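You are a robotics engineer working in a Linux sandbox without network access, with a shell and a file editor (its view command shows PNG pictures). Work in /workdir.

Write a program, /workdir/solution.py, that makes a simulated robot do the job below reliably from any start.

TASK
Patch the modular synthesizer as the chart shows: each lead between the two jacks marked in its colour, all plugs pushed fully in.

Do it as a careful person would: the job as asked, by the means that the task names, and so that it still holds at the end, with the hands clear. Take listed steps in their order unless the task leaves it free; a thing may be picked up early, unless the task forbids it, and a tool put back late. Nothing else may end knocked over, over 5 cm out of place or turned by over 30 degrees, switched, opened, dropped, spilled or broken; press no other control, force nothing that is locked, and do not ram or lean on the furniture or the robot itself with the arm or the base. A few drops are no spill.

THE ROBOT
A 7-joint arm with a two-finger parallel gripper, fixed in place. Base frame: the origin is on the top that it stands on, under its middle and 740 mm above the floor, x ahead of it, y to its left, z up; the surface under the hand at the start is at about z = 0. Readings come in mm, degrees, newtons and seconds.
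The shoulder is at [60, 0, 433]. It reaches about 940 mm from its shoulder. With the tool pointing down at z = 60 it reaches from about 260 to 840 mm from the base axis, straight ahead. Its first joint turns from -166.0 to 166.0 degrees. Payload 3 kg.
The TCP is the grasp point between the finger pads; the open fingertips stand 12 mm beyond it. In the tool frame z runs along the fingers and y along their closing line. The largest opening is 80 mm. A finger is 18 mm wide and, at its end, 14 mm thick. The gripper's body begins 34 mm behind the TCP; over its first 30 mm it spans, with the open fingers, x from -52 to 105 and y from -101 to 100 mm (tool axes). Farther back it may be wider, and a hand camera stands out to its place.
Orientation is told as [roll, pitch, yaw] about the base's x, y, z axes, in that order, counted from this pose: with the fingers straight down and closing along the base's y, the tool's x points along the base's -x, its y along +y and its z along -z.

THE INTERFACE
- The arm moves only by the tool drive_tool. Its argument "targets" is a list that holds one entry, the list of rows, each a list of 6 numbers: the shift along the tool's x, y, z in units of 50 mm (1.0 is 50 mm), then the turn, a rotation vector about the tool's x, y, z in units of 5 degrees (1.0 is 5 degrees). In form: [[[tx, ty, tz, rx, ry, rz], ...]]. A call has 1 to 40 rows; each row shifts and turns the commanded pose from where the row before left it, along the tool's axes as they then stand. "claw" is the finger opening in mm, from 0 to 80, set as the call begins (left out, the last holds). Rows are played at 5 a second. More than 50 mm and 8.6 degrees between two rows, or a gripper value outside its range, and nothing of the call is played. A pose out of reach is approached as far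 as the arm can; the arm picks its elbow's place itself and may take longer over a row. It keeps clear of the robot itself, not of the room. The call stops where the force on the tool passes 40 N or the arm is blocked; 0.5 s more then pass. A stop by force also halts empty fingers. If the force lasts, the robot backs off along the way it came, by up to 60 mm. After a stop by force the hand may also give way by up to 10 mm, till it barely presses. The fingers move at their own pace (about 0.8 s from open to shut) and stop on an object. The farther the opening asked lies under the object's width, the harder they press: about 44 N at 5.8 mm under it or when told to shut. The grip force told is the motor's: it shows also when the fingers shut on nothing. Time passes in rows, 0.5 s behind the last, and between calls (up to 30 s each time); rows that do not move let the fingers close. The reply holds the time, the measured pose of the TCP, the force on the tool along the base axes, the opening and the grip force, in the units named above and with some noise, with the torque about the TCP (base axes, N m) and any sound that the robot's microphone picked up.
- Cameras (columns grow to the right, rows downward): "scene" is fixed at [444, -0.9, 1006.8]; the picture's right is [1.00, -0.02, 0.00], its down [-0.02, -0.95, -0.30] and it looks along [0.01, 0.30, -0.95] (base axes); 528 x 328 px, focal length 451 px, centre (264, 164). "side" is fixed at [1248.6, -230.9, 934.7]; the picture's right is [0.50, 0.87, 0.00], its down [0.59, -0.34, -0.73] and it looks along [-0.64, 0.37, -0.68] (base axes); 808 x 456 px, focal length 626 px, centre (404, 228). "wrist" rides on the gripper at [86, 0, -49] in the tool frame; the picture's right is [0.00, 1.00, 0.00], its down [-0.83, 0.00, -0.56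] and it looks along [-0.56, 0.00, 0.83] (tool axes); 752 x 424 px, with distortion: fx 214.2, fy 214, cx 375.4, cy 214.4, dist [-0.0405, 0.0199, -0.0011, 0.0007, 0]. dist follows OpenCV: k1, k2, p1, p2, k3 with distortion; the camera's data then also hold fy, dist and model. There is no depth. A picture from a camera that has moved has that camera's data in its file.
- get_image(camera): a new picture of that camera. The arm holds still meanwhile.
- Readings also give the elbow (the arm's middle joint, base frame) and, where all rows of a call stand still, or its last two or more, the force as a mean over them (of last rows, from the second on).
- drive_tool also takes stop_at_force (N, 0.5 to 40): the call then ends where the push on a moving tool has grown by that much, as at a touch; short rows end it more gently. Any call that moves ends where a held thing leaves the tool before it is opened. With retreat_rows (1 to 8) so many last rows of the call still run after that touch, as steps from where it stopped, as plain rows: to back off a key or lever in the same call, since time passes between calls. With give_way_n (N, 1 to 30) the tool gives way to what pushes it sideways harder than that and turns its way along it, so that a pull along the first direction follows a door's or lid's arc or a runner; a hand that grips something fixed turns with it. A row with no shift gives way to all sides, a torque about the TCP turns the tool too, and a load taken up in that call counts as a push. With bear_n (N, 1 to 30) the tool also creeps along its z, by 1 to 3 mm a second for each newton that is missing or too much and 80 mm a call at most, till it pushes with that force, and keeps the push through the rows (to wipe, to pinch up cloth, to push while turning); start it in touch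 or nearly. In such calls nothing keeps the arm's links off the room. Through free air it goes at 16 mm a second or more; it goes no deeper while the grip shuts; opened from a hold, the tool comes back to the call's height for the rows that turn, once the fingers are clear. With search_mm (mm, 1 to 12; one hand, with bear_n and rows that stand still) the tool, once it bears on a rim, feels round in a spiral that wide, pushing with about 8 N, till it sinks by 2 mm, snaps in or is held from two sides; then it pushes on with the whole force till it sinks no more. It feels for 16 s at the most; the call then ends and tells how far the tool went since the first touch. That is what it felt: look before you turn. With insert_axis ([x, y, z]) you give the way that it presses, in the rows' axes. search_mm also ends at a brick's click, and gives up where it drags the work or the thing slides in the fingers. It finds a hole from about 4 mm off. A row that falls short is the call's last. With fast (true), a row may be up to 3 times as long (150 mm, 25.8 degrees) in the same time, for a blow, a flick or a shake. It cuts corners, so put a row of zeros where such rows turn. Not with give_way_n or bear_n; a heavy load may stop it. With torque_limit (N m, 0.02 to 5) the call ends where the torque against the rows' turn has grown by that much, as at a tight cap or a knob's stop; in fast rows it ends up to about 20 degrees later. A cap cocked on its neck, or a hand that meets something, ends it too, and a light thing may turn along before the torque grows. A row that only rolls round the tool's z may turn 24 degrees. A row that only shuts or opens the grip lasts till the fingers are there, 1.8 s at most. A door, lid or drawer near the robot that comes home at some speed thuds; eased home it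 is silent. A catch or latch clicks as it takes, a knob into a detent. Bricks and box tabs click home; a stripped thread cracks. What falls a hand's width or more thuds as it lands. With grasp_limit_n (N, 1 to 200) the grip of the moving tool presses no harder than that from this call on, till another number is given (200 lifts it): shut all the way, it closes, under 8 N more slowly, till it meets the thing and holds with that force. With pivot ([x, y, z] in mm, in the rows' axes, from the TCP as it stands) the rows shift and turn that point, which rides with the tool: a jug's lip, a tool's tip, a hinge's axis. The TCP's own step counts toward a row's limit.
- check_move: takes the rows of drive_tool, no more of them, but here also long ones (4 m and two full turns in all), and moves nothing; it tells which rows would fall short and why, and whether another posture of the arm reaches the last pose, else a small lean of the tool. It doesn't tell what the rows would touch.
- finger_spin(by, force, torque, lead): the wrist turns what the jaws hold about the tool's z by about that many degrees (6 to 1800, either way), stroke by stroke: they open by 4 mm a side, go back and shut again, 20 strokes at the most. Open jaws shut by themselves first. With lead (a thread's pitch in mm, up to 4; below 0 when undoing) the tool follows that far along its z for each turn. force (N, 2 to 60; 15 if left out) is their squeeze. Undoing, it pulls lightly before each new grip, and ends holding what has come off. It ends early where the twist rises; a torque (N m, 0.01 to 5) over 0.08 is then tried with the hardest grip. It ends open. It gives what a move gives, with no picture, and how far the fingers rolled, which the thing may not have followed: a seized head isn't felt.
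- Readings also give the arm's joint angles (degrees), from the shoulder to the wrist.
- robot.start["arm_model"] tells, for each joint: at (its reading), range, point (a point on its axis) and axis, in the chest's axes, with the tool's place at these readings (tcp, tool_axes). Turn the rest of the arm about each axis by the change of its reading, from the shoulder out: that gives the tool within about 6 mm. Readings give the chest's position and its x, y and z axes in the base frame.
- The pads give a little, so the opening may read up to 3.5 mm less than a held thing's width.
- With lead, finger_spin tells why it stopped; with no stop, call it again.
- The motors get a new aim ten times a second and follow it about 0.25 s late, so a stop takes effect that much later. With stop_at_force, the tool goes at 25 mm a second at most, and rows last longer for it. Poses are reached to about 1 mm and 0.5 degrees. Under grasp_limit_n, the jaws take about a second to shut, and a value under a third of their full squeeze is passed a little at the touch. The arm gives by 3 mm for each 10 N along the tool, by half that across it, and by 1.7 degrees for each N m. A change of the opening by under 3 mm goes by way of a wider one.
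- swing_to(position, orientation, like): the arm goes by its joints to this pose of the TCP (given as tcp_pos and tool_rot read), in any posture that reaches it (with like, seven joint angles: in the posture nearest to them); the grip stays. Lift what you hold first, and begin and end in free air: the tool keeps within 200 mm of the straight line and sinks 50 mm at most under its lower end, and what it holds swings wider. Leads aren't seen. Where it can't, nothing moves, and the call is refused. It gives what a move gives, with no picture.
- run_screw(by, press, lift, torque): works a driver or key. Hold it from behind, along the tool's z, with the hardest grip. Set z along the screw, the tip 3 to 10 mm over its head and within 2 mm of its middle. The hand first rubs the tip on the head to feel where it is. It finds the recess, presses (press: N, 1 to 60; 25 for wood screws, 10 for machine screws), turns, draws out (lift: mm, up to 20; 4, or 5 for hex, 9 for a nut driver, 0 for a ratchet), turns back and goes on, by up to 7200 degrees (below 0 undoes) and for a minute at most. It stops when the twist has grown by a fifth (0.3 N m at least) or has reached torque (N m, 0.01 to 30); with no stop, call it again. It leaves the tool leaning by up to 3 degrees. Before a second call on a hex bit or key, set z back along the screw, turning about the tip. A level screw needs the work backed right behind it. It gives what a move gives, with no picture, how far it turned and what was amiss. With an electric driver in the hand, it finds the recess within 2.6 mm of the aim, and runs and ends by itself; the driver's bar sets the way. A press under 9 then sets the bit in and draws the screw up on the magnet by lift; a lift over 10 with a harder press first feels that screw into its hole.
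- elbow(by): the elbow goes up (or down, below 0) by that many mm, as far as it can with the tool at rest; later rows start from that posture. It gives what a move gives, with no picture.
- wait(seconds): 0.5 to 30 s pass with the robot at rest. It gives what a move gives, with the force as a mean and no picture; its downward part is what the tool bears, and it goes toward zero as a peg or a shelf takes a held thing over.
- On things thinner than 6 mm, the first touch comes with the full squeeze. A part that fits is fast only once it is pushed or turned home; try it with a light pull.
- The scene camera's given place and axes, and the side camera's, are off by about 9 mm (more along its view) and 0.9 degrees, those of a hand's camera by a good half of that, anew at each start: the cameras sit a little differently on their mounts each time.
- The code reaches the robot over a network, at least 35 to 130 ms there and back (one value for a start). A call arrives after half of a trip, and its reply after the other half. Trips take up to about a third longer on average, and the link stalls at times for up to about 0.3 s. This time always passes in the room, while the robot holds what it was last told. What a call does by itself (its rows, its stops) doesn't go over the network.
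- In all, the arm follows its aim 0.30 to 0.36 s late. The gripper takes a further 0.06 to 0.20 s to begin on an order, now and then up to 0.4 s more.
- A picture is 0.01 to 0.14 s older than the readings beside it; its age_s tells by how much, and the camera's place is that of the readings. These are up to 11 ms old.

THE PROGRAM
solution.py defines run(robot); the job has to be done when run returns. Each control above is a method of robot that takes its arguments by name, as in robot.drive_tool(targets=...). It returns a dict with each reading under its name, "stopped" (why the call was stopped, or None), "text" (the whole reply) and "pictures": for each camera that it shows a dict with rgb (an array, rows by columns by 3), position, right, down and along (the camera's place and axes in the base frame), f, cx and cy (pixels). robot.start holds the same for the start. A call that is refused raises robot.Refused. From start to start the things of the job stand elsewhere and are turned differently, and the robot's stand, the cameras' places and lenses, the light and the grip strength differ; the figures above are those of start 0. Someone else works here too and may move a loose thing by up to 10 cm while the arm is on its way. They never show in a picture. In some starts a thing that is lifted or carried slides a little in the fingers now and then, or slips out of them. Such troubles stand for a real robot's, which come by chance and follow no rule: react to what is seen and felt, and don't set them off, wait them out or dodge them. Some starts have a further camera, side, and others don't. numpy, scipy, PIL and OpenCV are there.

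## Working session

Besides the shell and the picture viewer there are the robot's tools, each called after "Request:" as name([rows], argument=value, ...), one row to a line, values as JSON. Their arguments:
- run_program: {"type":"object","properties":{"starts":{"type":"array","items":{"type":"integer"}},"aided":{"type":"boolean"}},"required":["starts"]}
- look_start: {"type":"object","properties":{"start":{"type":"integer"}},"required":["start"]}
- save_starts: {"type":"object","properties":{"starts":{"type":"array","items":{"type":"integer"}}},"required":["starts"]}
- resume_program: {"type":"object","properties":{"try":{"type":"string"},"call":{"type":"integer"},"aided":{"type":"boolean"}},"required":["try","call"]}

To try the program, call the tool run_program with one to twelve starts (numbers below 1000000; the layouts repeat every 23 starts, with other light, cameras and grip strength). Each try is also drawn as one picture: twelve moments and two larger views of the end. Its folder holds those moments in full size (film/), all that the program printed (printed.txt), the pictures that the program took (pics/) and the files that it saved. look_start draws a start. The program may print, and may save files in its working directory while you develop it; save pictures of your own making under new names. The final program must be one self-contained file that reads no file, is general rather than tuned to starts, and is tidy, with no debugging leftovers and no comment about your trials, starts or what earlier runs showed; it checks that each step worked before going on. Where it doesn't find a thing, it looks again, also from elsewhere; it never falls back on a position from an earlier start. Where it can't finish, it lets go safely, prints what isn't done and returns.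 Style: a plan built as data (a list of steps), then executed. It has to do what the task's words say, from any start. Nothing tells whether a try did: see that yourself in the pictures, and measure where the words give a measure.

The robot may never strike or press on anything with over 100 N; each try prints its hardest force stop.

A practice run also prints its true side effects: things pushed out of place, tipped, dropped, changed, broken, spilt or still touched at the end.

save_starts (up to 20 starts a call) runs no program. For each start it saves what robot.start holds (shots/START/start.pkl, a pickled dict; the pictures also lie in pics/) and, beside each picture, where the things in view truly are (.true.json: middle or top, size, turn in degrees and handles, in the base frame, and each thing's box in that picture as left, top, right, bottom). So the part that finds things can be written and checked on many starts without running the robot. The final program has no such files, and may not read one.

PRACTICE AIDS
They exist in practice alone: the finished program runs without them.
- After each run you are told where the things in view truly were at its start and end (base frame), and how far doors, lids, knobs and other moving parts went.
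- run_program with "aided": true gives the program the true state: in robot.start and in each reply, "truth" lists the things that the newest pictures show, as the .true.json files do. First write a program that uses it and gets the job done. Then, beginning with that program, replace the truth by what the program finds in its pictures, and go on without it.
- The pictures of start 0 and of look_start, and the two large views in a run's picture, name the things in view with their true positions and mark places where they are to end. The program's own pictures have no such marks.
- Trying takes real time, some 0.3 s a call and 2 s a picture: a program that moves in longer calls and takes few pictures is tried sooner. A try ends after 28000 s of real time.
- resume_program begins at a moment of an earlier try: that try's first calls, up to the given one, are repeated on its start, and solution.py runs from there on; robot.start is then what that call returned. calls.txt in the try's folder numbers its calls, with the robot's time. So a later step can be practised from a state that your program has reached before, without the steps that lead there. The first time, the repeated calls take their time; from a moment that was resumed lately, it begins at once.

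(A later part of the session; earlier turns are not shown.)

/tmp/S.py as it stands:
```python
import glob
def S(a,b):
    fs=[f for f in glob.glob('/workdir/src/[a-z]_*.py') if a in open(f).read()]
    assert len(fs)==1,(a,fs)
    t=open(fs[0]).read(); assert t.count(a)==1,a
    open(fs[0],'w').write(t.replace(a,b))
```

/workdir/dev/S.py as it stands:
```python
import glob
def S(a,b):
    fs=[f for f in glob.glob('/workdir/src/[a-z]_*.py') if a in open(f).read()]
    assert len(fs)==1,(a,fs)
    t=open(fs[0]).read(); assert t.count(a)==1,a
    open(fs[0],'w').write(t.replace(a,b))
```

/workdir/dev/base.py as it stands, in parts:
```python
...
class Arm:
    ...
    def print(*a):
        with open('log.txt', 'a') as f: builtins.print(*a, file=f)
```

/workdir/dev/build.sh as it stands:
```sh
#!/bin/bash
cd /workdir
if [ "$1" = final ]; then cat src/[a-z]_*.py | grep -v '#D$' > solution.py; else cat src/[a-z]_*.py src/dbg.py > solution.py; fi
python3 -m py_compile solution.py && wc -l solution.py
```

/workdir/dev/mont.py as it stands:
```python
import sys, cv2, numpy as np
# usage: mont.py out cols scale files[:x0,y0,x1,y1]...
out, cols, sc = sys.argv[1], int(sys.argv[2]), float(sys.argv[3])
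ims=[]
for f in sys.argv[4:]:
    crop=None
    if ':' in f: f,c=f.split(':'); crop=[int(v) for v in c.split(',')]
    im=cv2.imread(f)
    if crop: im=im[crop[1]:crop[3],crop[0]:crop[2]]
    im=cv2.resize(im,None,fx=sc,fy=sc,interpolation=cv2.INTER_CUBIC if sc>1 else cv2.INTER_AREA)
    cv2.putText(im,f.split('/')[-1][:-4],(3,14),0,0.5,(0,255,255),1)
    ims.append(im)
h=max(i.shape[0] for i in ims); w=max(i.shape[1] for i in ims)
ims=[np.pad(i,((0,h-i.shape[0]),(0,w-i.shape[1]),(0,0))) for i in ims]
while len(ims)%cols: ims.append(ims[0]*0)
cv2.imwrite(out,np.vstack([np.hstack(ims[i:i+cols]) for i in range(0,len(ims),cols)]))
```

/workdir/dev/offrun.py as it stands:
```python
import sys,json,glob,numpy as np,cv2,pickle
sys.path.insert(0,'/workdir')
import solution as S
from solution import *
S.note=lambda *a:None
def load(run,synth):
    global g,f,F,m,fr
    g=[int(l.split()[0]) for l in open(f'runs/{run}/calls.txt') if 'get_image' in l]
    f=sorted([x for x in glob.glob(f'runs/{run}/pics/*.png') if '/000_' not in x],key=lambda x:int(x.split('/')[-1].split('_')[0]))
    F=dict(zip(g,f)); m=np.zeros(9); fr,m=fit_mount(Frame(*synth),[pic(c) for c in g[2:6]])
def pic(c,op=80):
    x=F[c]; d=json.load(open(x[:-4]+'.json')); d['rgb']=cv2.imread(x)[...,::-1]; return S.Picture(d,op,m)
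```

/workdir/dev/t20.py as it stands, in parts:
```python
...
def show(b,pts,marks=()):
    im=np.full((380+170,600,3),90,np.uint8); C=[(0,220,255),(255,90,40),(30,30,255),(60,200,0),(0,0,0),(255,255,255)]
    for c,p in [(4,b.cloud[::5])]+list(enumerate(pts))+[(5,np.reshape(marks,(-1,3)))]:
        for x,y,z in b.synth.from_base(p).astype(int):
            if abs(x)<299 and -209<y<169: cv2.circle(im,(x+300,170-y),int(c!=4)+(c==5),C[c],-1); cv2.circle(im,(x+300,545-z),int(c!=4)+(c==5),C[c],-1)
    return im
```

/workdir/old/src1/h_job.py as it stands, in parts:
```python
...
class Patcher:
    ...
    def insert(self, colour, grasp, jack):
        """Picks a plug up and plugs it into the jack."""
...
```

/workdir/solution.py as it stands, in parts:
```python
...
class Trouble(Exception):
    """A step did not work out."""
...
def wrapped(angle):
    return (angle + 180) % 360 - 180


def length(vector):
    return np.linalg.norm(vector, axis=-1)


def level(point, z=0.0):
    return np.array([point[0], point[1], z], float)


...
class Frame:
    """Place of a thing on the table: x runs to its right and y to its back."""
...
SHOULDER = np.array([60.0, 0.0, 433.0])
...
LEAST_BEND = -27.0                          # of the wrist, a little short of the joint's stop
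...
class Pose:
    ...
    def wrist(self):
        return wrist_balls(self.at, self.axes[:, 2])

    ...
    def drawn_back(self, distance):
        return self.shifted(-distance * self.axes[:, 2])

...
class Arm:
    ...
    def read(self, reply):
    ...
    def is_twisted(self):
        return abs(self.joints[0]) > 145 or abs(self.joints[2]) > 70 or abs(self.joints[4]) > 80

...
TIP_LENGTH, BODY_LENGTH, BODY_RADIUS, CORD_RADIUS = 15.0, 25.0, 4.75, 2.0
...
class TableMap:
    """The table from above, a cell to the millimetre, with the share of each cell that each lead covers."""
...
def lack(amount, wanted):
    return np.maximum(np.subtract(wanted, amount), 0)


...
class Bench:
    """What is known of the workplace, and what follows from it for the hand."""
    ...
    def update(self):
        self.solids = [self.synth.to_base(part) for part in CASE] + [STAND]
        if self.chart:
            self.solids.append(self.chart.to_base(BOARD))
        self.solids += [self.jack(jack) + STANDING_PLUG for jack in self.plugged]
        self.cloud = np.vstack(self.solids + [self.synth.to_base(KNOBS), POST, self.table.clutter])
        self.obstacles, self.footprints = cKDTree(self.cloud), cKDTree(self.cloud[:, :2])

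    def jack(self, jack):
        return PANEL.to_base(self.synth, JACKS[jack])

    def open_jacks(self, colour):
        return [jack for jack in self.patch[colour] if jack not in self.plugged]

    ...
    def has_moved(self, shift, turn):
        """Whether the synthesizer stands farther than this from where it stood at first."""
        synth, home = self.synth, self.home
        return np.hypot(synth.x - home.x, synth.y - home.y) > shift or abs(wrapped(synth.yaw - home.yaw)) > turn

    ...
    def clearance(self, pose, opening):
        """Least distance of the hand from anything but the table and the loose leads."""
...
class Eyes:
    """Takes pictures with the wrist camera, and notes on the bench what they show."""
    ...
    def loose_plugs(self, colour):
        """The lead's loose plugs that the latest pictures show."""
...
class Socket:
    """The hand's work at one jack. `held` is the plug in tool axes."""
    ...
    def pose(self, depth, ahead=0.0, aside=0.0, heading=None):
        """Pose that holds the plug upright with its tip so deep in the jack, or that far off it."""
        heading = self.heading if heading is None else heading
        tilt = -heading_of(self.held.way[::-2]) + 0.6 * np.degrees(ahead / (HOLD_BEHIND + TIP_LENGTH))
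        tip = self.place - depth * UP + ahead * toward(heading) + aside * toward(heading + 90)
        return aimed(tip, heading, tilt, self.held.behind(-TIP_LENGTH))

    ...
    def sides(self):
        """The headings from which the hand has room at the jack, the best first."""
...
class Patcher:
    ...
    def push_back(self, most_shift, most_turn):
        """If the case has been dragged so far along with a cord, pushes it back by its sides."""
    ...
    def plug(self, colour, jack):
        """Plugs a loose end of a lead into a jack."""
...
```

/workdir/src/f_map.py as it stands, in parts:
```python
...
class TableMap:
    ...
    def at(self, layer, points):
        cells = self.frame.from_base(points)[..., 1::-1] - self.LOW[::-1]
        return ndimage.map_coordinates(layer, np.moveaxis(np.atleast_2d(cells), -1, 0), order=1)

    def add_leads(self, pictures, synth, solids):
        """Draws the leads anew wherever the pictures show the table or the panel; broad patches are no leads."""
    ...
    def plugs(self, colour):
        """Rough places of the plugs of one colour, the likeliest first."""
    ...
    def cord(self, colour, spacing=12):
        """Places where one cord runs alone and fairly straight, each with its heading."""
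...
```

```bash
cd /workdir && dev/build.sh >/dev/null && cat > /tmp/t.py <<'EOF'
import sys; sys.path.insert(0,'dev')
from offrun import *
L={'17':(297,299,15),'17b':(295,290,11),'17c':(291,277,4.5),'1':(360,302,6),'3':(267,-295,-81),'7':(461,-47,-46),'16':(274,-302,-92),'16b':(262,-308,-86),'18':(221,-304,-89),'18b':(208,-307,-83),'20':(410,64,-58),'22':(464,-94,-49),'11':(456,258,-11),'19':(436,260,-3),'14':(390,312,-6)}
for k,v in L.items():
    b=Bench(); b.synth=Frame(*v); b.table=TableMap(b.synth); b.update()
    E=type('E',(),dict(hand=None,bench=b))
    out=[]
    for j in range(8):
        s=Socket(E,0,j); h=s.sides()[:1]
        if not h: out.append('-'); continue
        p=s.pose(TIP_LENGTH,heading=h[0]); out.append('%3.0f/%3.0f/%3.0f'%(wrapped(h[0]-b.front),length(level(p.wrist[0]-SHOULDER)),length(level(p.drawn_back(45).wrist[0]-SHOULDER))))
    print('%-4s'%k,*out)
EOF
python3 /tmp/t.py; cp old/final13.py solution.py
```

```text
17    36/207/221  12/180/181   0/184/178   0/215/210   0/247/243   0/280/277   0/314/311   0/348/345
17b   44/210/226  24/192/199   0/170/160   0/199/192   0/230/224   0/263/258   0/296/291   0/329/325
17c   56/214/232  36/195/205  12/169/165   0/175/163   0/204/194   0/235/227   0/267/260   0/299/293
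1      8/171/162   0/185/172   0/214/203   0/244/235   0/276/268   0/309/302   0/342/336   0/375/370
3     32/213/234   4/177/185   0/199/204   0/232/236   0/265/269   0/298/302   0/332/336   0/366/369
7     20/178/180   4/174/165   0/195/185   0/226/217   0/257/250   0/290/284   0/323/318   0/356/352
16    44/215/233  16/178/182   0/173/167   0/204/199   0/236/232   0/269/266   0/302/299   0/336/334
16b   32/209/227   4/173/177   0/195/196   0/227/229   0/260/262   0/294/296   0/328/330   0/362/364
18    36/206/228  12/182/194   0/184/189   0/216/221   0/249/254   0/282/286   0/316/320   0/350/353
18b   28/214/238   0/179/192   0/210/221   0/242/252   0/274/283   0/306/315   0/339/347   0/373/380
20    56/170/168  48/170/167  40/173/169  28/171/161  20/179/166  16/195/183  12/213/201   4/226/210
22     8/169/165   0/183/174   0/213/206   0/245/239   0/277/272   0/310/306   0/344/340   0/378/374
11    12/211/199   4/224/208   0/244/227   0/273/258   0/302/289   0/334/322   0/365/355   0/398/388
19     4/193/182   0/215/202   0/245/234   0/276/267   0/308/300   0/341/334   0/374/368   0/408/402
14    20/203/191  12/213/198   8/232/217   4/251/236   0/272/256   0/301/286   0/331/318   0/362/351
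```

```bash
cd /workdir && cat > /tmp/e.py <<'EOF'
exec(open('/workdir/dev/S.py').read())
S('''        """If the arm is twisted, swings it straight in free air. Returns whether it has moved."""
        bench, pose, joints = self.bench, self.pose, self.joints
        if not (anyway or self.is_twisted()) or pose.at[2] < 50:
''','''        """If the arm is twisted, swings it straight in free air. Returns whether it has moved.

        A swing strays too far for a half plugged lead that is held by its cord.
        """
        bench, pose, joints = self.bench, self.pose, self.joints
        is_tied_short = self.tied_to is not None and self.opening < 2 * CORD_RADIUS
        if not (anyway or self.is_twisted()) or pose.at[2] < 50 or is_tied_short:
''')
S('''            nonlocal missed
''','''            nonlocal missed, pushed
            if self.bench.has_moved(70, 30) and not pushed:
                pushed = True
                self.push_back(30, 18)
                return False
''')
S('''        missed = False              # whether the last try at picking a plug up has failed
''','''        missed = False              # whether the last try at picking a plug up has failed
        pushed = False              # whether the synthesizer has had to be put back meanwhile
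''')
S('''        """The lead's loose plugs that the latest pictures show."""
''','''        """The lead's loose plugs that the latest pictures show. Notes it if one has popped out of its jack."""
''')
S('''        return plugs[:len(bench.open_jacks(colour))]
''','''        if self.hand.snaps < len(bench.plugged) and sum(plug.shoulder[2] < 12 for plug in plugs) > 1:
            bench.plugged.discard(anchor)
            bench.snapped.discard(anchor)
            bench.update()
        return plugs[:len(bench.open_jacks(colour))]
''')
S('''        self.tried = []             # colour and place of each plug that has been put down
''','''        self.tried = []             # colour and place of each plug that has been put down
        self.hindered = []          # jacks at which the arm has met something
''')
S('''                costs[pose.heading] = (abs(turn) + 2 * lack(pose.bend, LEAST_BEND + 3) + 1.5 * lack(pose.stretch, 250)
                                       + 5 * lack(room, 4))
''','''                near_body = lack(length(level(pose.wrist[0] - SHOULDER)), 205) * self.bench.hindered.count(self.jack)
                costs[pose.heading] = (abs(turn) + 2 * lack(pose.bend, LEAST_BEND + 3) + 1.5 * lack(pose.stretch, 250)
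                                       + 5 * lack(room, 4) + 1.5 * near_body)
''')
S('''            raise Trouble("something is in the way before the jack")
''','''            self.bench.hindered.append(self.jack)
            raise Trouble("something is in the way before the jack")
''')
S('''            raise Trouble("something is in the way over the jack")
''','''            self.bench.hindered.append(self.jack)
            raise Trouble("something is in the way over the jack")
''')
EOF
python3 /tmp/e.py; sed -n '/def plugs/,/return/p' src/f_map.py; dev/build.sh >/dev/null; cat > /tmp/t.py <<'EOF'
import sys; sys.path.insert(0,'dev')
import offrun as O
from offrun import *
for v in ((295,290,11),(291,277,4.5),(410,64,-58)):
  for pl in ({0,1,4},{0,1,3,4}):
    b=Bench(); b.synth=Frame(*v); b.table=TableMap(b.synth); b.plugged=pl; b.update()
    E=type('E',(),dict(hand=None,bench=b)); out=[]
    for n in range(3):
        b.hindered=[2]*n
        s=Socket(E,0,2); h=s.sides()[:1]
        if not h: out.append('-'); continue
        p=s.pose(TIP_LENGTH,heading=h[0]); out.append('%3.0f/%3.0f/%.1f'%(wrapped(h[0]-b.front),length(level(p.wrist[0]-SHOULDER)),b.clearance(p,14)))
    print(v,pl,*out)
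O.load('060_start411',(410,64,-58))
for calls,v,snaps in (((335,338),(315,211,-74),1),((350,353),(315,211,-74),1),((294,297),(405,64,-59),1)):
    b=Bench(); b.synth=Frame(*v); b.table=TableMap(Frame(410,64,-58)); b.plugged={0,1}; b.patch={0:[0,2],1:[1,4],2:[3,6],3:[5,7]}; b.update()
    H=type('H',(),dict(bench=b,snaps=snaps)); e=Eyes(H); e.pictures=[pic(c) for c in calls]
    b.table.add_leads(e.pictures,b.synth,b.solids)
    print([p.shoulder for p in e.loose_plugs(0)],b.plugged,[p.shoulder for p in e.loose_plugs(1)],b.plugged)
EOF
python3 /tmp/t.py; cp old/final13.py solution.py
```

```text
    def plugs(self, colour):
        """Rough places of the plugs of one colour, the likeliest first."""
        layer = self.cover[..., colour]
        thick = np.argwhere(cv2.GaussianBlur(layer, None, 3)[::2, ::2] > 0.6) * 2
        if not len(thick):
            return []
(295, 290, 11) {0, 1, 4}   0/170/5.8  16/204/5.4  16/204/5.4
(295, 290, 11) {0, 1, 3, 4}   0/170/5.8   8/185/4.1  16/204/-0.1
(291, 277, 4.5) {0, 1, 4}  12/169/5.4  28/207/5.4  28/207/5.4
(291, 277, 4.5) {0, 1, 3, 4}   8/162/3.9  16/178/-0.4  16/178/-0.4
(410, 64, -58) {0, 1, 4}  32/159/3.8  64/231/2.5  64/231/2.5
(410, 64, -58) {0, 1, 3, 4}  20/147/-0.9  20/147/-0.9  20/147/-0.9
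[array([222.3, -15.3,   6. ]), array([216.8,  11.9,   7.2])] {1} [array([238.4,  15.7,  10.7])] {1}
[array([222.6, -15.3,   4.9]), array([217.1,  12.4,   6.9])] {1} [array([238.8,  16.2,  10.8])] {1}
[array([238.5,  58.9,  12. ]), array([238.1, 293.5,   2.6])] {1} [array([ 367.8, -105.1,    7.2])] {1}
```

```bash
cd /workdir && dev/build.sh final && awk 'length>120' solution.py; grep -nE 'note\(|TRUTH|#D|pickle|SHARE|FORCE|trace\b' solution.py; python3 -c "import solution"; cp solution.py old/final14.py; rm -rf old/src14; cp -r src old/src14; diff old/final13.py old/final14.py
```

```text
2212 solution.py
818a819
>         self.hindered = []          # jacks at which the arm has met something
1095c1096,1099
<         """If the arm is twisted, swings it straight in free air. Returns whether it has moved."""
---
>         """If the arm is twisted, swings it straight in free air. Returns whether it has moved.
> 
>         A swing strays too far for a half plugged lead that is held by its cord.
>         """
1097c1101,1102
<         if not (anyway or self.is_twisted()) or pose.at[2] < 50:
---
>         is_tied_short = self.tied_to is not None and self.opening < 2 * CORD_RADIUS
>         if not (anyway or self.is_twisted()) or pose.at[2] < 50 or is_tied_short:
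1359c1364
<         """The lead's loose plugs that the latest pictures show."""
---
>         """The lead's loose plugs that the latest pictures show. Notes it if one has popped out of its jack."""
1369a1375,1378
>         if self.hand.snaps < len(bench.plugged) and sum(plug.shoulder[2] < 12 for plug in plugs) > 1:
>             bench.plugged.discard(anchor)
>             bench.snapped.discard(anchor)
>             bench.update()
1664a1674
>                 near_body = lack(length(level(pose.wrist[0] - SHOULDER)), 205) * self.bench.hindered.count(self.jack)
1666c1676
<                                        + 5 * lack(room, 4))
---
>                                        + 5 * lack(room, 4) + 1.5 * near_body)
1702a1713
>             self.bench.hindered.append(self.jack)
1712a1724
>             self.bench.hindered.append(self.jack)
2048c2060,2064
<             nonlocal missed
---
>             nonlocal missed, pushed
>             if self.bench.has_moved(70, 30) and not pushed:
>                 pushed = True
>                 self.push_back(30, 18)
>                 return False
2066a2083
>         pushed = False              # whether the synthesizer has had to be put back meanwhile
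```

Request:
run_program(starts=[424,425,426,427,428,429,430,431,432,433,434,435])

```text
start 424: the program ran to its end; ended at 1253 s after 806 calls; force stops 0; side effects: none; picture: runs/061_start424/film.png
truly, at the start (base frame, mm): yellow patch lead middle [170.0, 274.0, 2.0]; yellow plug middle [171.0, 157.0, 5.0], turned -170.0 degrees; yellow plug middle [210.0, 164.0, 5.0], turned -170.0 degrees; blue patch lead middle [644.0, 241.0, 4.0]; blue plug middle [670.0, 124.0, 5.0], turned -162.0 degrees; blue plug middle [701.0, 143.0, 5.0], turned -161.0 degrees; red patch lead middle [215.0, 189.0, 3.0]; red plug middle [193.0, 77.0, 5.0], turned 171.0 degrees; red plug middle [233.0, 71.0, 5.0], turned 171.0 degrees; green patch lead middle [594.0, 186.0, 2.0]; green plug middle [508.0, 106.0, 5.0], turned 143.0 degrees; green plug middle [540.0, 82.0, 5.0], turned 143.0 degrees; modular synthesizer middle [400.0, 306.0, 34.0], turned -6.0 degrees; patch chart middle [372.0, 572.0, 133.0], turned -5.0 degrees
truly, at the end (base frame, mm): yellow patch lead middle [321.0, 265.0, 72.0]; yellow plug middle [272.0, 277.0, 63.0], turned 160.0 degrees; yellow plug middle [342.0, 269.0, 63.0], turned -111.0 degrees; blue patch lead middle [323.0, 256.0, 71.0]; blue plug middle [307.0, 273.0, 64.0], turned -176.0 degrees; blue plug middle [411.0, 261.0, 63.0], turned -12.0 degrees; red patch lead middle [375.0, 253.0, 76.0]; red plug middle [377.0, 265.0, 64.0], turned 152.0 degrees; red plug middle [481.0, 253.0, 63.0], turned -130.0 degrees; green patch lead middle [496.0, 292.0, 92.0]; green plug middle [446.0, 257.0, 63.0], turned -15.0 degrees; green plug middle [515.0, 248.0, 63.0], turned -177.0 degrees
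Setback with the yellow lead: the hand met something as it leaned over.
Could not plug the yellow lead into jack 3: no view can be reached.
Setback with the green lead: no view can be reached.
Setback with the green lead: there is no clear way to a pose.
All leads are patched.

start 425: the program ran to its end; ended at 1057 s after 641 calls; force stops 0; side effects: none; picture: runs/061_start425/film.png
truly, at the start (base frame, mm): yellow patch lead middle [169.0, 379.0, 2.0]; yellow plug middle [215.0, 272.0, 5.0], turned -147.0 degrees; yellow plug middle [249.0, 294.0, 5.0], turned -147.0 degrees; blue patch lead middle [712.0, 212.0, 2.0]; blue plug middle [677.0, 100.0, 5.0], turned 172.0 degrees; blue plug middle [717.0, 94.0, 5.0], turned 172.0 degrees; red patch lead middle [151.0, 208.0, 2.0]; red plug middle [175.0, 93.0, 5.0], turned -158.0 degrees; red plug middle [212.0, 108.0, 5.0], turned -158.0 degrees; green patch lead middle [563.0, 196.0, 2.0]; green plug middle [556.0, 79.0, 5.0], turned -174.0 degrees; green plug middle [596.0, 83.0, 5.0], turned -174.0 degrees; modular synthesizer middle [457.0, 258.0, 34.0], turned -11.0 degrees
truly, at the end (base frame, mm): yellow patch lead middle [381.0, 219.0, 84.0]; yellow plug middle [385.0, 218.0, 63.0], turned -35.0 degrees; yellow plug middle [318.0, 239.0, 63.0], turned -175.0 degrees; blue patch lead middle [443.0, 229.0, 85.0]; blue plug middle [451.0, 197.0, 63.0], turned -79.0 degrees; blue plug middle [351.0, 228.0, 63.0], turned 168.0 degrees; red patch lead middle [503.0, 251.0, 84.0]; red plug middle [418.0, 208.0, 63.0], turned 174.0 degrees; red plug middle [518.0, 177.0, 63.0], turned 173.0 degrees; green patch lead middle [511.0, 165.0, 71.0]; green plug middle [552.0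, 167.0, 63.0], turned 51.0 degrees; green plug middle [485.0, 187.0, 63.0], turned 15.0 degrees; modular synthesizer middle [448.0, 247.0, 34.0], turned -17.0 degrees
Setback with the green lead: the plug cannot be picked up as it lies.
All leads are patched.

start 426: the program ran to its end; ended at 973 s after 565 calls; force stops 0; side effects: none; picture: runs/061_start426/film.png
truly, at the start (base frame, mm): yellow patch lead middle [306.0, 242.0, 2.0]; yellow plug middle [293.0, 152.0, 5.0], turned 146.0 degrees; yellow plug middle [326.0, 129.0, 5.0], turned 146.0 degrees; blue patch lead middle [725.0, 359.0, 2.0]; blue plug middle [760.0, 247.0, 5.0], turned -153.0 degrees; blue plug middle [796.0, 265.0, 5.0], turned -153.0 degrees; red patch lead middle [138.0, 206.0, 2.0]; red plug middle [168.0, 93.0, 5.0], turned -155.0 degrees; red plug middle [205.0, 110.0, 5.0], turned -155.0 degrees; green patch lead middle [634.0, 254.0, 3.0]; green plug middle [607.0, 140.0, 5.0], turned 177.0 degrees; green plug middle [647.0, 138.0, 5.0], turned 177.0 degrees; modular synthesizer middle [452.0, 344.0, 34.0], turned 19.0 degrees; patch chart middle [462.0, 608.0, 133.0], turned 1.0 degrees
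truly, at the end (base frame, mm): yellow patch lead middle [338.0, 235.0, 70.0]; yellow plug middle [350.0, 259.0, 63.0], turned -156.0 degrees; yellow plug middle [416.0, 281.0, 63.0], turned -102.0 degrees; blue patch lead middle [469.0, 284.0, 71.0]; blue plug middle [383.0, 270.0, 63.0], turned 8.0 degrees; blue plug middle [483.0, 303.0, 63.0], turned -82.0 degrees; red patch lead middle [529.0, 302.0, 72.0]; red plug middle [549.0, 325.0, 63.0], turned 80.0 degrees; red plug middle [450.0, 292.0, 63.0], turned 3.0 degrees; green patch lead middle [525.0, 355.0, 157.0]; green plug middle [516.0, 314.0, 63.0], turned -30.0 degrees; green plug middle [583.0, 336.0, 63.0], turned -33.0 degrees; modular synthesizer middle [452.0, 341.0, 34.0], turned 18.0 degrees
Setback with the red lead: the fingers missed the lead.
All leads are patched.

start 427: the program ran to its end; ended at 1061 s after 596 calls; force stops 0; side effects: none; picture: runs/061_start427/film.png
truly, at the start (base frame, mm): yellow patch lead middle [376.0, -51.0, 2.0]; yellow plug middle [264.0, -84.0, 5.0], turned 116.0 degrees; yellow plug middle [281.0, -120.0, 5.0], turned 116.0 degrees; blue patch lead middle [672.0, -330.0, 2.0]; blue plug middle [567.0, -384.0, 5.0], turned 153.0 degrees; blue plug middle [603.0, -402.0, 5.0], turned 153.0 degrees; red patch lead middle [338.0, 37.0, 2.0]; red plug middle [221.0, 30.0, 5.0], turned 103.0 degrees; red plug middle [230.0, -9.0, 5.0], turned 103.0 degrees; green patch lead middle [760.0, -189.0, 2.0]; green plug middle [669.0, -263.0, 5.0], turned 139.0 degrees; green plug middle [699.0, -289.0, 5.0], turned 139.0 degrees; modular synthesizer middle [535.0, -106.0, 34.0], turned -64.0 degrees
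truly, at the end (base frame, mm): yellow patch lead middle [409.0, -112.0, 80.0]; yellow plug middle [409.0, -64.0, 63.0], turned 11.0 degrees; yellow plug middle [453.0, -118.0, 63.0], turned -9.0 degrees; blue patch lead middle [507.0, -96.0, 91.0]; blue plug middle [497.0, -173.0, 63.0], turned 47.0 degrees; blue plug middle [431.0, -91.0, 63.0], turned 132.0 degrees; red patch lead middle [549.0, -160.0, 90.0]; red plug middle [541.0, -227.0, 63.0], turned -42.0 degrees; red plug middle [475.0, -145.0, 63.0], turned 133.0 degrees; green patch lead middle [522.0, -219.0, 96.0]; green plug middle [564.0, -255.0, 63.0], turned 81.0 degrees; green plug middle [520.0, -200.0, 63.0], turned -80.0 degrees; modular synthesizer middle [522.0, -130.0, 34.0], turned -51.0 degrees
Setback with the yellow lead: the cord did not come out from under the case (stopped in row 1: the held thing left the tool; the commanded pose is now the measured one).
All leads are patched.

start 428: the program ran to its end; ended at 915 s after 576 calls; force stops 0; side effects: none; picture: runs/061_start428/film.png
truly, at the start (base frame, mm): yellow patch lead middle [186.0, 184.0, 2.0]; yellow plug middle [220.0, 72.0, 5.0], turned -153.0 degrees; yellow plug middle [256.0, 90.0, 5.0], turned -153.0 degrees; blue patch lead middle [699.0, 432.0, 2.0]; blue plug middle [668.0, 319.0, 5.0], turned 174.0 degrees; blue plug middle [707.0, 315.0, 5.0], turned 174.0 degrees; red patch lead middle [121.0, 439.0, 2.0]; red plug middle [38.0, 356.0, 5.0], turned 145.0 degrees; red plug middle [71.0, 333.0, 5.0], turned 145.0 degrees; green patch lead middle [615.0, 272.0, 2.0]; green plug middle [547.0, 181.0, 5.0], turned 146.0 degrees; green plug middle [580.0, 158.0, 5.0], turned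 146.0 degrees; patch chart middle [449.0, 593.0, 133.0], turned 2.0 degrees; modular synthesizer middle [390.0, 312.0, 34.0], turned -6.0 degrees
truly, at the end (base frame, mm): yellow patch lead middle [323.0, 260.0, 82.0]; yellow plug middle [333.0, 271.0, 63.0], turned 55.0 degrees; yellow plug middle [263.0, 278.0, 63.0], turned 17.0 degrees; blue patch lead middle [365.0, 249.0, 61.0]; blue plug middle [298.0, 275.0, 63.0], turned 9.0 degrees; blue plug middle [403.0, 264.0, 63.0], turned -142.0 degrees; red patch lead middle [418.0, 307.0, 93.0]; red plug middle [472.0, 257.0, 63.0], turned -63.0 degrees; red plug middle [368.0, 268.0, 63.0], turned 175.0 degrees; green patch lead middle [471.0, 310.0, 97.0]; green plug middle [507.0, 254.0, 63.0], turned -36.0 degrees; green plug middle [438.0, 261.0, 63.0], turned 171.0 degrees
Setback with the yellow lead: the plug cannot be picked up as it lies.
Setback with the blue lead: the plug cannot be picked up as it lies.
All leads are patched.

start 429: the program ran to its end; ended at 997 s after 561 calls; force stops 0; side effects: none; picture: runs/061_start429/film.png
truly, at the start (base frame, mm): yellow patch lead middle [288.0, 220.0, 2.0]; yellow plug middle [317.0, 107.0, 5.0], turned -156.0 degrees; yellow plug middle [353.0, 123.0, 5.0], turned -156.0 degrees; blue patch lead middle [737.0, 265.0, 2.0]; blue plug middle [743.0, 145.0, 5.0], turned -156.0 degrees; blue plug middle [779.0, 162.0, 5.0], turned -156.0 degrees; red patch lead middle [205.0, 274.0, 2.0]; red plug middle [185.0, 158.0, 5.0], turned -180.0 degrees; red plug middle [225.0, 159.0, 5.0], turned -180.0 degrees; green patch lead middle [669.0, 438.0, 2.0]; green plug middle [661.0, 320.0, 5.0], turned -173.0 degrees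; green plug middle [700.0, 326.0, 5.0], turned -173.0 degrees; patch chart middle [418.0, 569.0, 133.0], turned 1.0 degrees; modular synthesizer middle [441.0, 310.0, 34.0], turned -2.0 degrees
truly, at the end (base frame, mm): yellow patch lead middle [351.0, 300.0, 85.0]; yellow plug middle [318.0, 262.0, 63.0], turned 26.0 degrees; yellow plug middle [388.0, 261.0, 63.0], turned -83.0 degrees; blue patch lead middle [397.0, 330.0, 107.0]; blue plug middle [458.0, 261.0, 63.0], turned 14.0 degrees; blue plug middle [353.0, 262.0, 63.0], turned -179.0 degrees; red patch lead middle [461.0, 256.0, 71.0]; red plug middle [423.0, 261.0, 63.0], turned -81.0 degrees; red plug middle [528.0, 260.0, 63.0], turned -18.0 degrees; green patch lead middle [494.0, 316.0, 103.0]; green plug middle [493.0, 260.0, 63.0], turned -178.0 degrees; green plug middle [563.0, 260.0, 63.0], turned -100.0 degrees; modular synthesizer middle [441.0, 307.0, 34.0], turned -1.0 degrees
Setback with the yellow lead: the arm fell short of a pose.
Setback with the red lead: the fingers missed the lead.
All leads are patched.

start 430: the program ran to its end; ended at 1140 s after 629 calls; force stops 0; side effects: none; picture: runs/061_start430/film.png
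truly, at the start (base frame, mm): yellow patch lead middle [206.0, -120.0, 2.0]; yellow plug middle [100.0, -170.0, 5.0], turned 125.0 degrees; yellow plug middle [123.0, -203.0, 5.0], turned 125.0 degrees; blue patch lead middle [270.0, -550.0, 2.0]; blue plug middle [155.0, -575.0, 5.0], turned 112.0 degrees; blue plug middle [170.0, -612.0, 5.0], turned 112.0 degrees; red patch lead middle [342.0, 89.0, 2.0]; red plug middle [225.0, 77.0, 5.0], turned 106.0 degrees; red plug middle [236.0, 38.0, 5.0], turned 106.0 degrees; green patch lead middle [170.0, -488.0, 2.0]; green plug middle [68.0, -430.0, 5.0], turned 70.0 degrees; green plug middle [55.0, -468.0, 5.0], turned 70.0 degrees; modular synthesizer middle [274.0, -302.0, 34.0], turned -92.0 degrees; teal block middle [252.0, -760.0, 45.0], turned -91.0 degrees; orange block middle [162.0, -760.0, 30.0], turned -85.0 degrees; brown block middle [342.0, -760.0, 60.0], turned -86.0 degrees
truly, at the end (base frame, mm): yellow patch lead middle [251.0, -235.0, 80.0]; yellow plug middle [205.0, -190.0, 63.0], turned -44.0 degrees; yellow plug middle [211.0, -260.0, 63.0], turned -152.0 degrees; blue patch lead middle [238.0, -305.0, 92.0]; blue plug middle [216.0, -329.0, 63.0], turned -112.0 degrees; blue plug middle [208.0, -225.0, 63.0], turned 92.0 degrees; red patch lead middle [199.0, -371.0, 64.0]; red plug middle [214.0, -295.0, 63.0], turned 97.0 degrees; red plug middle [222.0, -399.0, 63.0], turned 105.0 degrees; green patch lead middle [273.0, -383.0, 98.0]; green plug middle [225.0, -434.0, 63.0], turned 124.0 degrees; green plug middle [219.0, -364.0, 63.0], turned -89.0 degrees
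All leads are patched.

start 431: the program ran to its end; ended at 1366 s after 865 calls; force stops 0; side effects: patch yellow lead is still touched; picture: runs/061_start431/film.png
truly, at the start (base frame, mm): yellow patch lead middle [249.0, 179.0, 12.0]; yellow plug middle [154.0, 112.0, 5.0], turned 156.0 degrees; yellow plug middle [189.0, 95.0, 5.0], turned 156.0 degrees; blue patch lead middle [545.0, 223.0, 2.0]; blue plug middle [507.0, 112.0, 5.0], turned 171.0 degrees; blue plug middle [546.0, 106.0, 5.0], turned 171.0 degrees; red patch lead middle [72.0, 393.0, 2.0]; red plug middle [-14.0, 314.0, 5.0], turned 143.0 degrees; red plug middle [17.0, 289.0, 5.0], turned 143.0 degrees; green patch lead middle [407.0, 233.0, 2.0]; green plug middle [381.0, 119.0, 5.0], turned 178.0 degrees; green plug middle [422.0, 117.0, 5.0], turned 177.0 degrees; modular synthesizer middle [297.0, 299.0, 34.0], turned 15.0 degrees; patch chart middle [411.0, 550.0, 133.0], turned 8.0 degrees
truly, at the end (base frame, mm): yellow patch lead middle [152.0, 227.0, 78.0]; yellow plug middle [244.0, 230.0, 63.0], turned 155.0 degrees; yellow plug middle [175.0, 222.0, 63.0], turned -152.0 degrees; blue patch lead middle [278.0, 283.0, 95.0]; blue plug middle [210.0, 226.0, 63.0], turned -143.0 degrees; blue plug middle [314.0, 237.0, 63.0], turned -146.0 degrees; red patch lead middle [331.0, 223.0, 82.0]; red plug middle [279.0, 234.0, 63.0], turned 180.0 degrees; red plug middle [384.0, 245.0, 63.0], turned -53.0 degrees; green patch lead middle [423.0, 269.0, 158.0]; green plug middle [418.0, 249.0, 63.0], turned 73.0 degrees; green plug middle [349.0, 241.0, 63.0], turned 36.0 degrees
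Setback with the yellow lead: the plug is no longer where it was.
Setback with the yellow lead: the fingers missed the lead.
Setback with the yellow lead: the fingers missed the lead.
Could not clear the robot's stand: a cord keeps falling against it.
Could not clear the robot's stand: a cord keeps falling against it.
Could not clear the robot's stand: a cord keeps falling against it.
Not done: a cord lies against the robot's stand.

start 432: the program ran to its end; ended at 7370 s after 4237 calls; force stops 1, the hardest at 40 N; side effects: none; picture: runs/061_start432/film.png
truly, at the start (base frame, mm): yellow patch lead middle [171.0, -187.0, 2.0]; yellow plug middle [67.0, -135.0, 5.0], turned 73.0 degrees; yellow plug middle [55.0, -173.0, 5.0], turned 73.0 degrees; blue patch lead middle [154.0, -597.0, 2.0]; blue plug middle [39.0, -566.0, 5.0], turned 91.0 degrees; blue plug middle [40.0, -606.0, 5.0], turned 91.0 degrees; red patch lead middle [357.0, -1.0, 2.0]; red plug middle [240.0, 7.0, 5.0], turned 96.0 degrees; red plug middle [244.0, -32.0, 5.0], turned 96.0 degrees; green patch lead middle [247.0, -515.0, 2.0]; green plug middle [131.0, -527.0, 5.0], turned 106.0 degrees; green plug middle [142.0, -566.0, 5.0], turned 106.0 degrees; modular synthesizer middle [221.0, -304.0, 34.0], turned -89.0 degrees
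truly, at the end (base frame, mm): yellow patch lead middle [162.0, -167.0, 5.0]; yellow plug middle [69.0, -132.0, 5.0], turned 84.0 degrees; yellow plug middle [155.0, -101.0, 5.0], turned 83.0 degrees; blue patch lead middle [235.0, -288.0, 89.0]; blue plug middle [187.0, -321.0, 63.0], turned -122.0 degrees; blue plug middle [192.0, -216.0, 64.0], turned 107.0 degrees; red patch lead middle [148.0, -337.0, 61.0]; red plug middle [184.0, -391.0, 63.0], turned 31.0 degrees; red plug middle [189.0, -286.0, 65.0], turned 58.0 degrees; green patch lead middle [231.0, -403.0, 88.0]; green plug middle [182.0, -425.0, 63.0], turned -139.0 degrees; green plug middle [185.0, -356.0, 63.0], turned 83.0 degrees
 taken anywhere.
Could not free the yellow lead from under the case: the lead cannot be taken anywhere.
Setback with the yellow lead: the lead cannot be taken anywhere.
Setback with the yellow lead: the lead cannot be taken anywhere.
Setback with the yellow lead: the lead cannot be taken anywhere.
Setback with the yellow lead: the lead cannot be taken anywhere.
Setback with the yellow lead: the lead cannot be taken anywhere.
Setback with the yellow lead: the lead cannot be taken anywhere.
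Setback with the yellow lead: the lead cannot be taken anywhere.
Setback with the yellow lead: the lead cannot be taken anywhere.
Setback with the yellow lead: the lead cannot be taken anywhere.
Could not plug the yellow lead into jack 1: the lead cannot be taken anywhere.
Setback with the yellow lead: the lead cannot be taken anywhere.
Setback with the yellow lead: the lead cannot be taken anywhere.
Setback with the yellow lead: the lead cannot be taken anywhere.
Setback with the yellow lead: the lead cannot be taken anywhere.
Setback with the yellow lead: the lead cannot be taken anywhere.
Setback with the yellow lead: the lead cannot be taken anywhere.
Setback with the yellow lead: the lead cannot be taken anywhere.
Setback with the yellow lead: the lead cannot be taken anywhere.
Setback with the yellow lead: the lead cannot be taken anywhere.
Could not plug the yellow lead into jack 3: the lead cannot be taken anywhere.
Setback with the red lead: the hand was stopped on its way (stopped in row 1: the force on the tool changed by as much as was asked; the commanded pose now lies on the row's line, as far along as the tool got).
Setback with the red lead: the hand was stopped on its way (stopped in row 2: the force on the tool changed by as much as was asked; the commanded pose now lies on the row's line, as far along as the tool got).
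Setback with the red lead: the fingers missed the lead.
Setback with the red lead: the hand was stopped on its way (stopped in row 2: the force on the tool changed by as much as was asked; the commanded pose now lies on the row's line, as far along as the tool got).
Setback with the red lead: the cord is taut.
Setback with the red lead: the hand was stopped on its way (stopped in row 2: the force on the tool changed by as much as was asked; the commanded pose now lies on the row's line, as far along as the tool got).
Setback with the red lead: the cord is taut.
Not done: the yellow lead is not in jack 1; the yellow lead is not in jack 3.

start 433: the program ran to its end; ended at 1315 s after 756 calls; force stops 1, the hardest at 40 N; side effects: none; picture: runs/061_start433/film.png
truly, at the start (base frame, mm): yellow patch lead middle [312.0, 225.0, 2.0]; yellow plug middle [254.0, 123.0, 5.0], turned 160.0 degrees; yellow plug middle [291.0, 110.0, 5.0], turned 160.0 degrees; blue patch lead middle [656.0, 227.0, 2.0]; blue plug middle [684.0, 113.0, 5.0], turned -156.0 degrees; blue plug middle [721.0, 129.0, 5.0], turned -156.0 degrees; red patch lead middle [222.0, 199.0, 2.0]; red plug middle [156.0, 102.0, 5.0], turned 155.0 degrees; red plug middle [192.0, 85.0, 5.0], turned 155.0 degrees; green patch lead middle [602.0, 190.0, 4.0]; green plug middle [593.0, 73.0, 5.0], turned -144.0 degrees; green plug middle [626.0, 97.0, 5.0], turned -144.0 degrees
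truly, at the end (base frame, mm): yellow patch lead middle [378.0, 237.0, 93.0]; yellow plug middle [378.0, 223.0, 63.0], turned 85.0 degrees; yellow plug middle [308.0, 229.0, 63.0], turned 169.0 degrees; blue patch lead middle [423.0, 280.0, 83.0]; blue plug middle [447.0, 217.0, 63.0], turned -98.0 degrees; blue plug middle [343.0, 226.0, 63.0], turned 177.0 degrees; red patch lead middle [418.0, 199.0, 86.0]; red plug middle [412.0, 220.0, 63.0], turned 174.0 degrees; red plug middle [517.0, 211.0, 63.0], turned 171.0 degrees; green patch lead middle [467.0, 195.0, 64.0]; green plug middle [482.0, 214.0, 63.0], turned -33.0 degrees; green plug middle [552.0, 208.0, 63.0], turned -5.0 degrees; modular synthesizer middle [434.0, 264.0, 34.0], turned -5.0 degrees
Setback with the red lead: the tip did not find the hole.
All leads are patched.

start 434: the program ran to its end; ended at 1191 s after 666 calls; force stops 1, the hardest at 40 N; side effects: none; picture: runs/061_start434/film.png
truly, at the start (base frame, mm): yellow patch lead middle [250.0, 167.0, 2.0]; yellow plug middle [180.0, 83.0, 5.0], turned 134.0 degrees; yellow plug middle [208.0, 55.0, 5.0], turned 134.0 degrees; blue patch lead middle [753.0, -124.0, 2.0]; blue plug middle [638.0, -148.0, 5.0], turned 111.0 degrees; blue plug middle [652.0, -185.0, 5.0], turned 111.0 degrees; red patch lead middle [211.0, 352.0, 2.0]; red plug middle [156.0, 248.0, 5.0], turned 162.0 degrees; red plug middle [193.0, 236.0, 5.0], turned 162.0 degrees; green patch lead middle [495.0, -102.0, 2.0]; green plug middle [380.0, -123.0, 5.0], turned 111.0 degrees; green plug middle [394.0, -161.0, 5.0], turned 111.0 degrees; patch chart middle [552.0, 290.0, 133.0], turned -44.0 degrees; modular synthesizer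 middle [410.0, 64.0, 34.0], turned -58.0 degrees
truly, at the end (base frame, mm): yellow patch lead middle [298.0, 104.0, 62.0]; yellow plug middle [318.0, 126.0, 63.0], turned 179.0 degrees; yellow plug middle [361.0, 70.0, 63.0], turned -131.0 degrees; blue patch lead middle [428.0, 91.0, 81.0]; blue plug middle [339.0, 98.0, 63.0], turned 164.0 degrees; blue plug middle [403.0, 14.0, 63.0], turned 133.0 degrees; red patch lead middle [469.0, 38.0, 82.0]; red plug middle [382.0, 42.0, 63.0], turned 151.0 degrees; red plug middle [445.0, -42.0, 63.0], turned 176.0 degrees; green patch lead middle [428.0, -19.0, 91.0]; green plug middle [466.0, -70.0, 63.0], turned 58.0 degrees; green plug middle [424.0, -14.0, 63.0], turned 55.0 degrees; orange block middle [652.0, -352.0, 30.0], turned -40.0 degrees; teal block middle [716.0, -289.0, 45.0], turned -46.0 degrees
All leads are patched.

start 435: the program ran to its end; ended at 1244 s after 738 calls; force stops 0; side effects: none; picture: runs/061_start435/film.png
truly, at the start (base frame, mm): yellow patch lead middle [379.0, 258.0, 2.0]; yellow plug middle [316.0, 160.0, 5.0], turned 157.0 degrees; yellow plug middle [353.0, 144.0, 5.0], turned 157.0 degrees; blue patch lead middle [726.0, 247.0, 2.0]; blue plug middle [678.0, 138.0, 5.0], turned 176.0 degrees; blue plug middle [718.0, 135.0, 5.0], turned 176.0 degrees; red patch lead middle [79.0, 392.0, 2.0]; red plug middle [135.0, 289.0, 5.0], turned -142.0 degrees; red plug middle [167.0, 314.0, 5.0], turned -142.0 degrees; green patch lead middle [631.0, 352.0, 2.0]; green plug middle [654.0, 237.0, 5.0], turned -159.0 degrees; green plug middle [691.0, 251.0, 5.0], turned -159.0 degrees; patch chart middle [419.0, 579.0, 133.0], turned -3.0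 degrees; modular synthesizer middle [445.0, 280.0, 34.0], turned 0.0 degrees
truly, at the end (base frame, mm): yellow patch lead middle [311.0, 237.0, 67.0]; yellow plug middle [316.0, 247.0, 63.0], turned -35.0 degrees; yellow plug middle [386.0, 244.0, 63.0], turned -97.0 degrees; blue patch lead middle [375.0, 262.0, 81.0]; blue plug middle [351.0, 245.0, 63.0], turned 168.0 degrees; blue plug middle [456.0, 240.0, 63.0], turned 45.0 degrees; red patch lead middle [457.0, 256.0, 89.0]; red plug middle [526.0, 237.0, 63.0], turned 65.0 degrees; red plug middle [421.0, 242.0, 63.0], turned 6.0 degrees; green patch lead middle [534.0, 215.0, 65.0]; green plug middle [561.0, 235.0, 63.0], turned 25.0 degrees; green plug middle [491.0, 239.0, 63.0], turned 176.0 degrees; modular synthesizer middle [441.0, 287.0, 34.0], turned -3.0 degrees
Setback with the red lead: the fingers missed the lead.
All leads are patched.
```

```bash
cd /workdir; cut -c1-130 runs/061_start432/printed.txt | uniq -c | head -14; ls runs/061_start432/pics/*.png | sed 's/.*\///; s/_wrist.png//' | sort -n | head -50 | tr '\n' ' '; L=$(ls runs/061_start432/pics/*wrist.png | sort -t/ -k4 -n); A=($L); M=($(ls runs/061_start431/pics/*wrist.png | sort -t/ -k4 -n)); python3 dev/mont.py v/a.png 3 0.8 ${A[12]} ${A[13]} ${A[16]} ${A[22]} ${A[30]} ${A[40]} ${M[-6]} ${M[-8]} ${M[-10]}; tail -75 runs/061_start431/calls.txt | awk '{printf "%s:%s ", $2,substr($4,1,2)}'; grep -n "STAND\b" src/*.py | head -4
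```

```text
      1 Setback with the yellow lead: the cord did not come out from under the case (stopped in row 10: the held thing left the tool; the 
      6 Setback with the yellow lead: the lead cannot be taken anywhere.
      1 Could not free the yellow lead from under the case: the lead cannot be taken anywhere.
      9 Setback with the yellow lead: the lead cannot be taken anywhere.
      1 Could not plug the yellow lead into jack 1: the lead cannot be taken anywhere.
      9 Setback with the yellow lead: the lead cannot be taken anywhere.
      1 Could not plug the yellow lead into jack 3: the lead cannot be taken anywhere.
      1 Setback with the red lead: the hand was stopped on its way (stopped in row 2: the force on the tool changed by as much as was aske
      1 Setback with the red lead: the fingers missed the lead.
      1 Setback with the red lead: the hand was stopped on its way (stopped in row 3: the force on the tool changed by as much as was aske
      1 Setback with the red lead: the hand was stopped on its way (stopped in row 2: the force on the tool changed by as much as was aske
      1 Setback with the red lead: the cord is taut.
      1 Setback with the red lead: the hand was stopped on its way (stopped in row 2: the force on the tool changed by as much as was aske
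      2 Setback with the red lead: the cord is taut.
000 000_scene.png 000_side.png 003 007 010 014 017 021 024 028 031 035 038 042 045 065 069 088 091 111 114 118 122 125 128 131 135 138 144 147 150 154 157 160 163 166 170 175 178 182 186 189 192 195 198 201 207 210 213 1290.3:ch 1292.4:dr 1292.4:ge 1292.5:ch 1294.6:dr 1294.6:ge 1294.7:ch 1296.8:dr 1296.8:ge 1296.9:ch 1299.0:dr 1299.0:ge 1301.1:ch 1305.0:dr 1305.0:ge 1305.1:ch 1307.1:dr 1307.1:ge 1307.2:ch 1308.9:dr 1309.0:ge 1309.1:ch 1310.7:dr 1310.8:ge 1312.5:ch 1314.2:sw 1316.2:sw 1317.8:sw 1317.9:ch 1321.0:dr 1321.0:ge 1321.1:ch 1323.2:dr 1323.3:ge 1323.4:ch 1327.2:dr 1327.3:ge 1327.4:ch 1330.0:dr 1330.1:ge 1330.2:ch 1333.1:dr 1333.1:ge 1335.2:ch 1338.1:dr 1338.1:ge 1338.2:ch 1340.3:dr 1340.3:ge 1340.4:ch 1342.5:dr 1342.6:ge 1342.6:ch 1344.7:dr 1344.8:ge 1344.8:ch 1346.9:dr 1347.0:ge 1347.1:ch 1349.1:dr 1349.2:ge 1351.2:ch 1355.1:dr 1355.2:ge 1355.2:ch 1356.9:dr 1357.0:ge 1357.0:ch 1358.7:dr 1358.8:ge 1358.8:ch 1360.5:dr 1360.6:ge 1362.3:ch 1366.2:dr src/f_map.py:14:STAND = surface((-195, 145, -120, 220, 70, 100), 8)         # the plate that the robot is bolted to
src/g_room.py:37:        self.solids = [self.synth.to_base(part) for part in CASE] + [STAND]
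src/l_job.py:242:        bench, stand = self.bench, cKDTree(STAND)
src/l_job.py:247:        turns = np.sign(wrapped(heading_of(STAND[nearest] - root) - bench.front)) * np.linspace(0, 215, 16)
```

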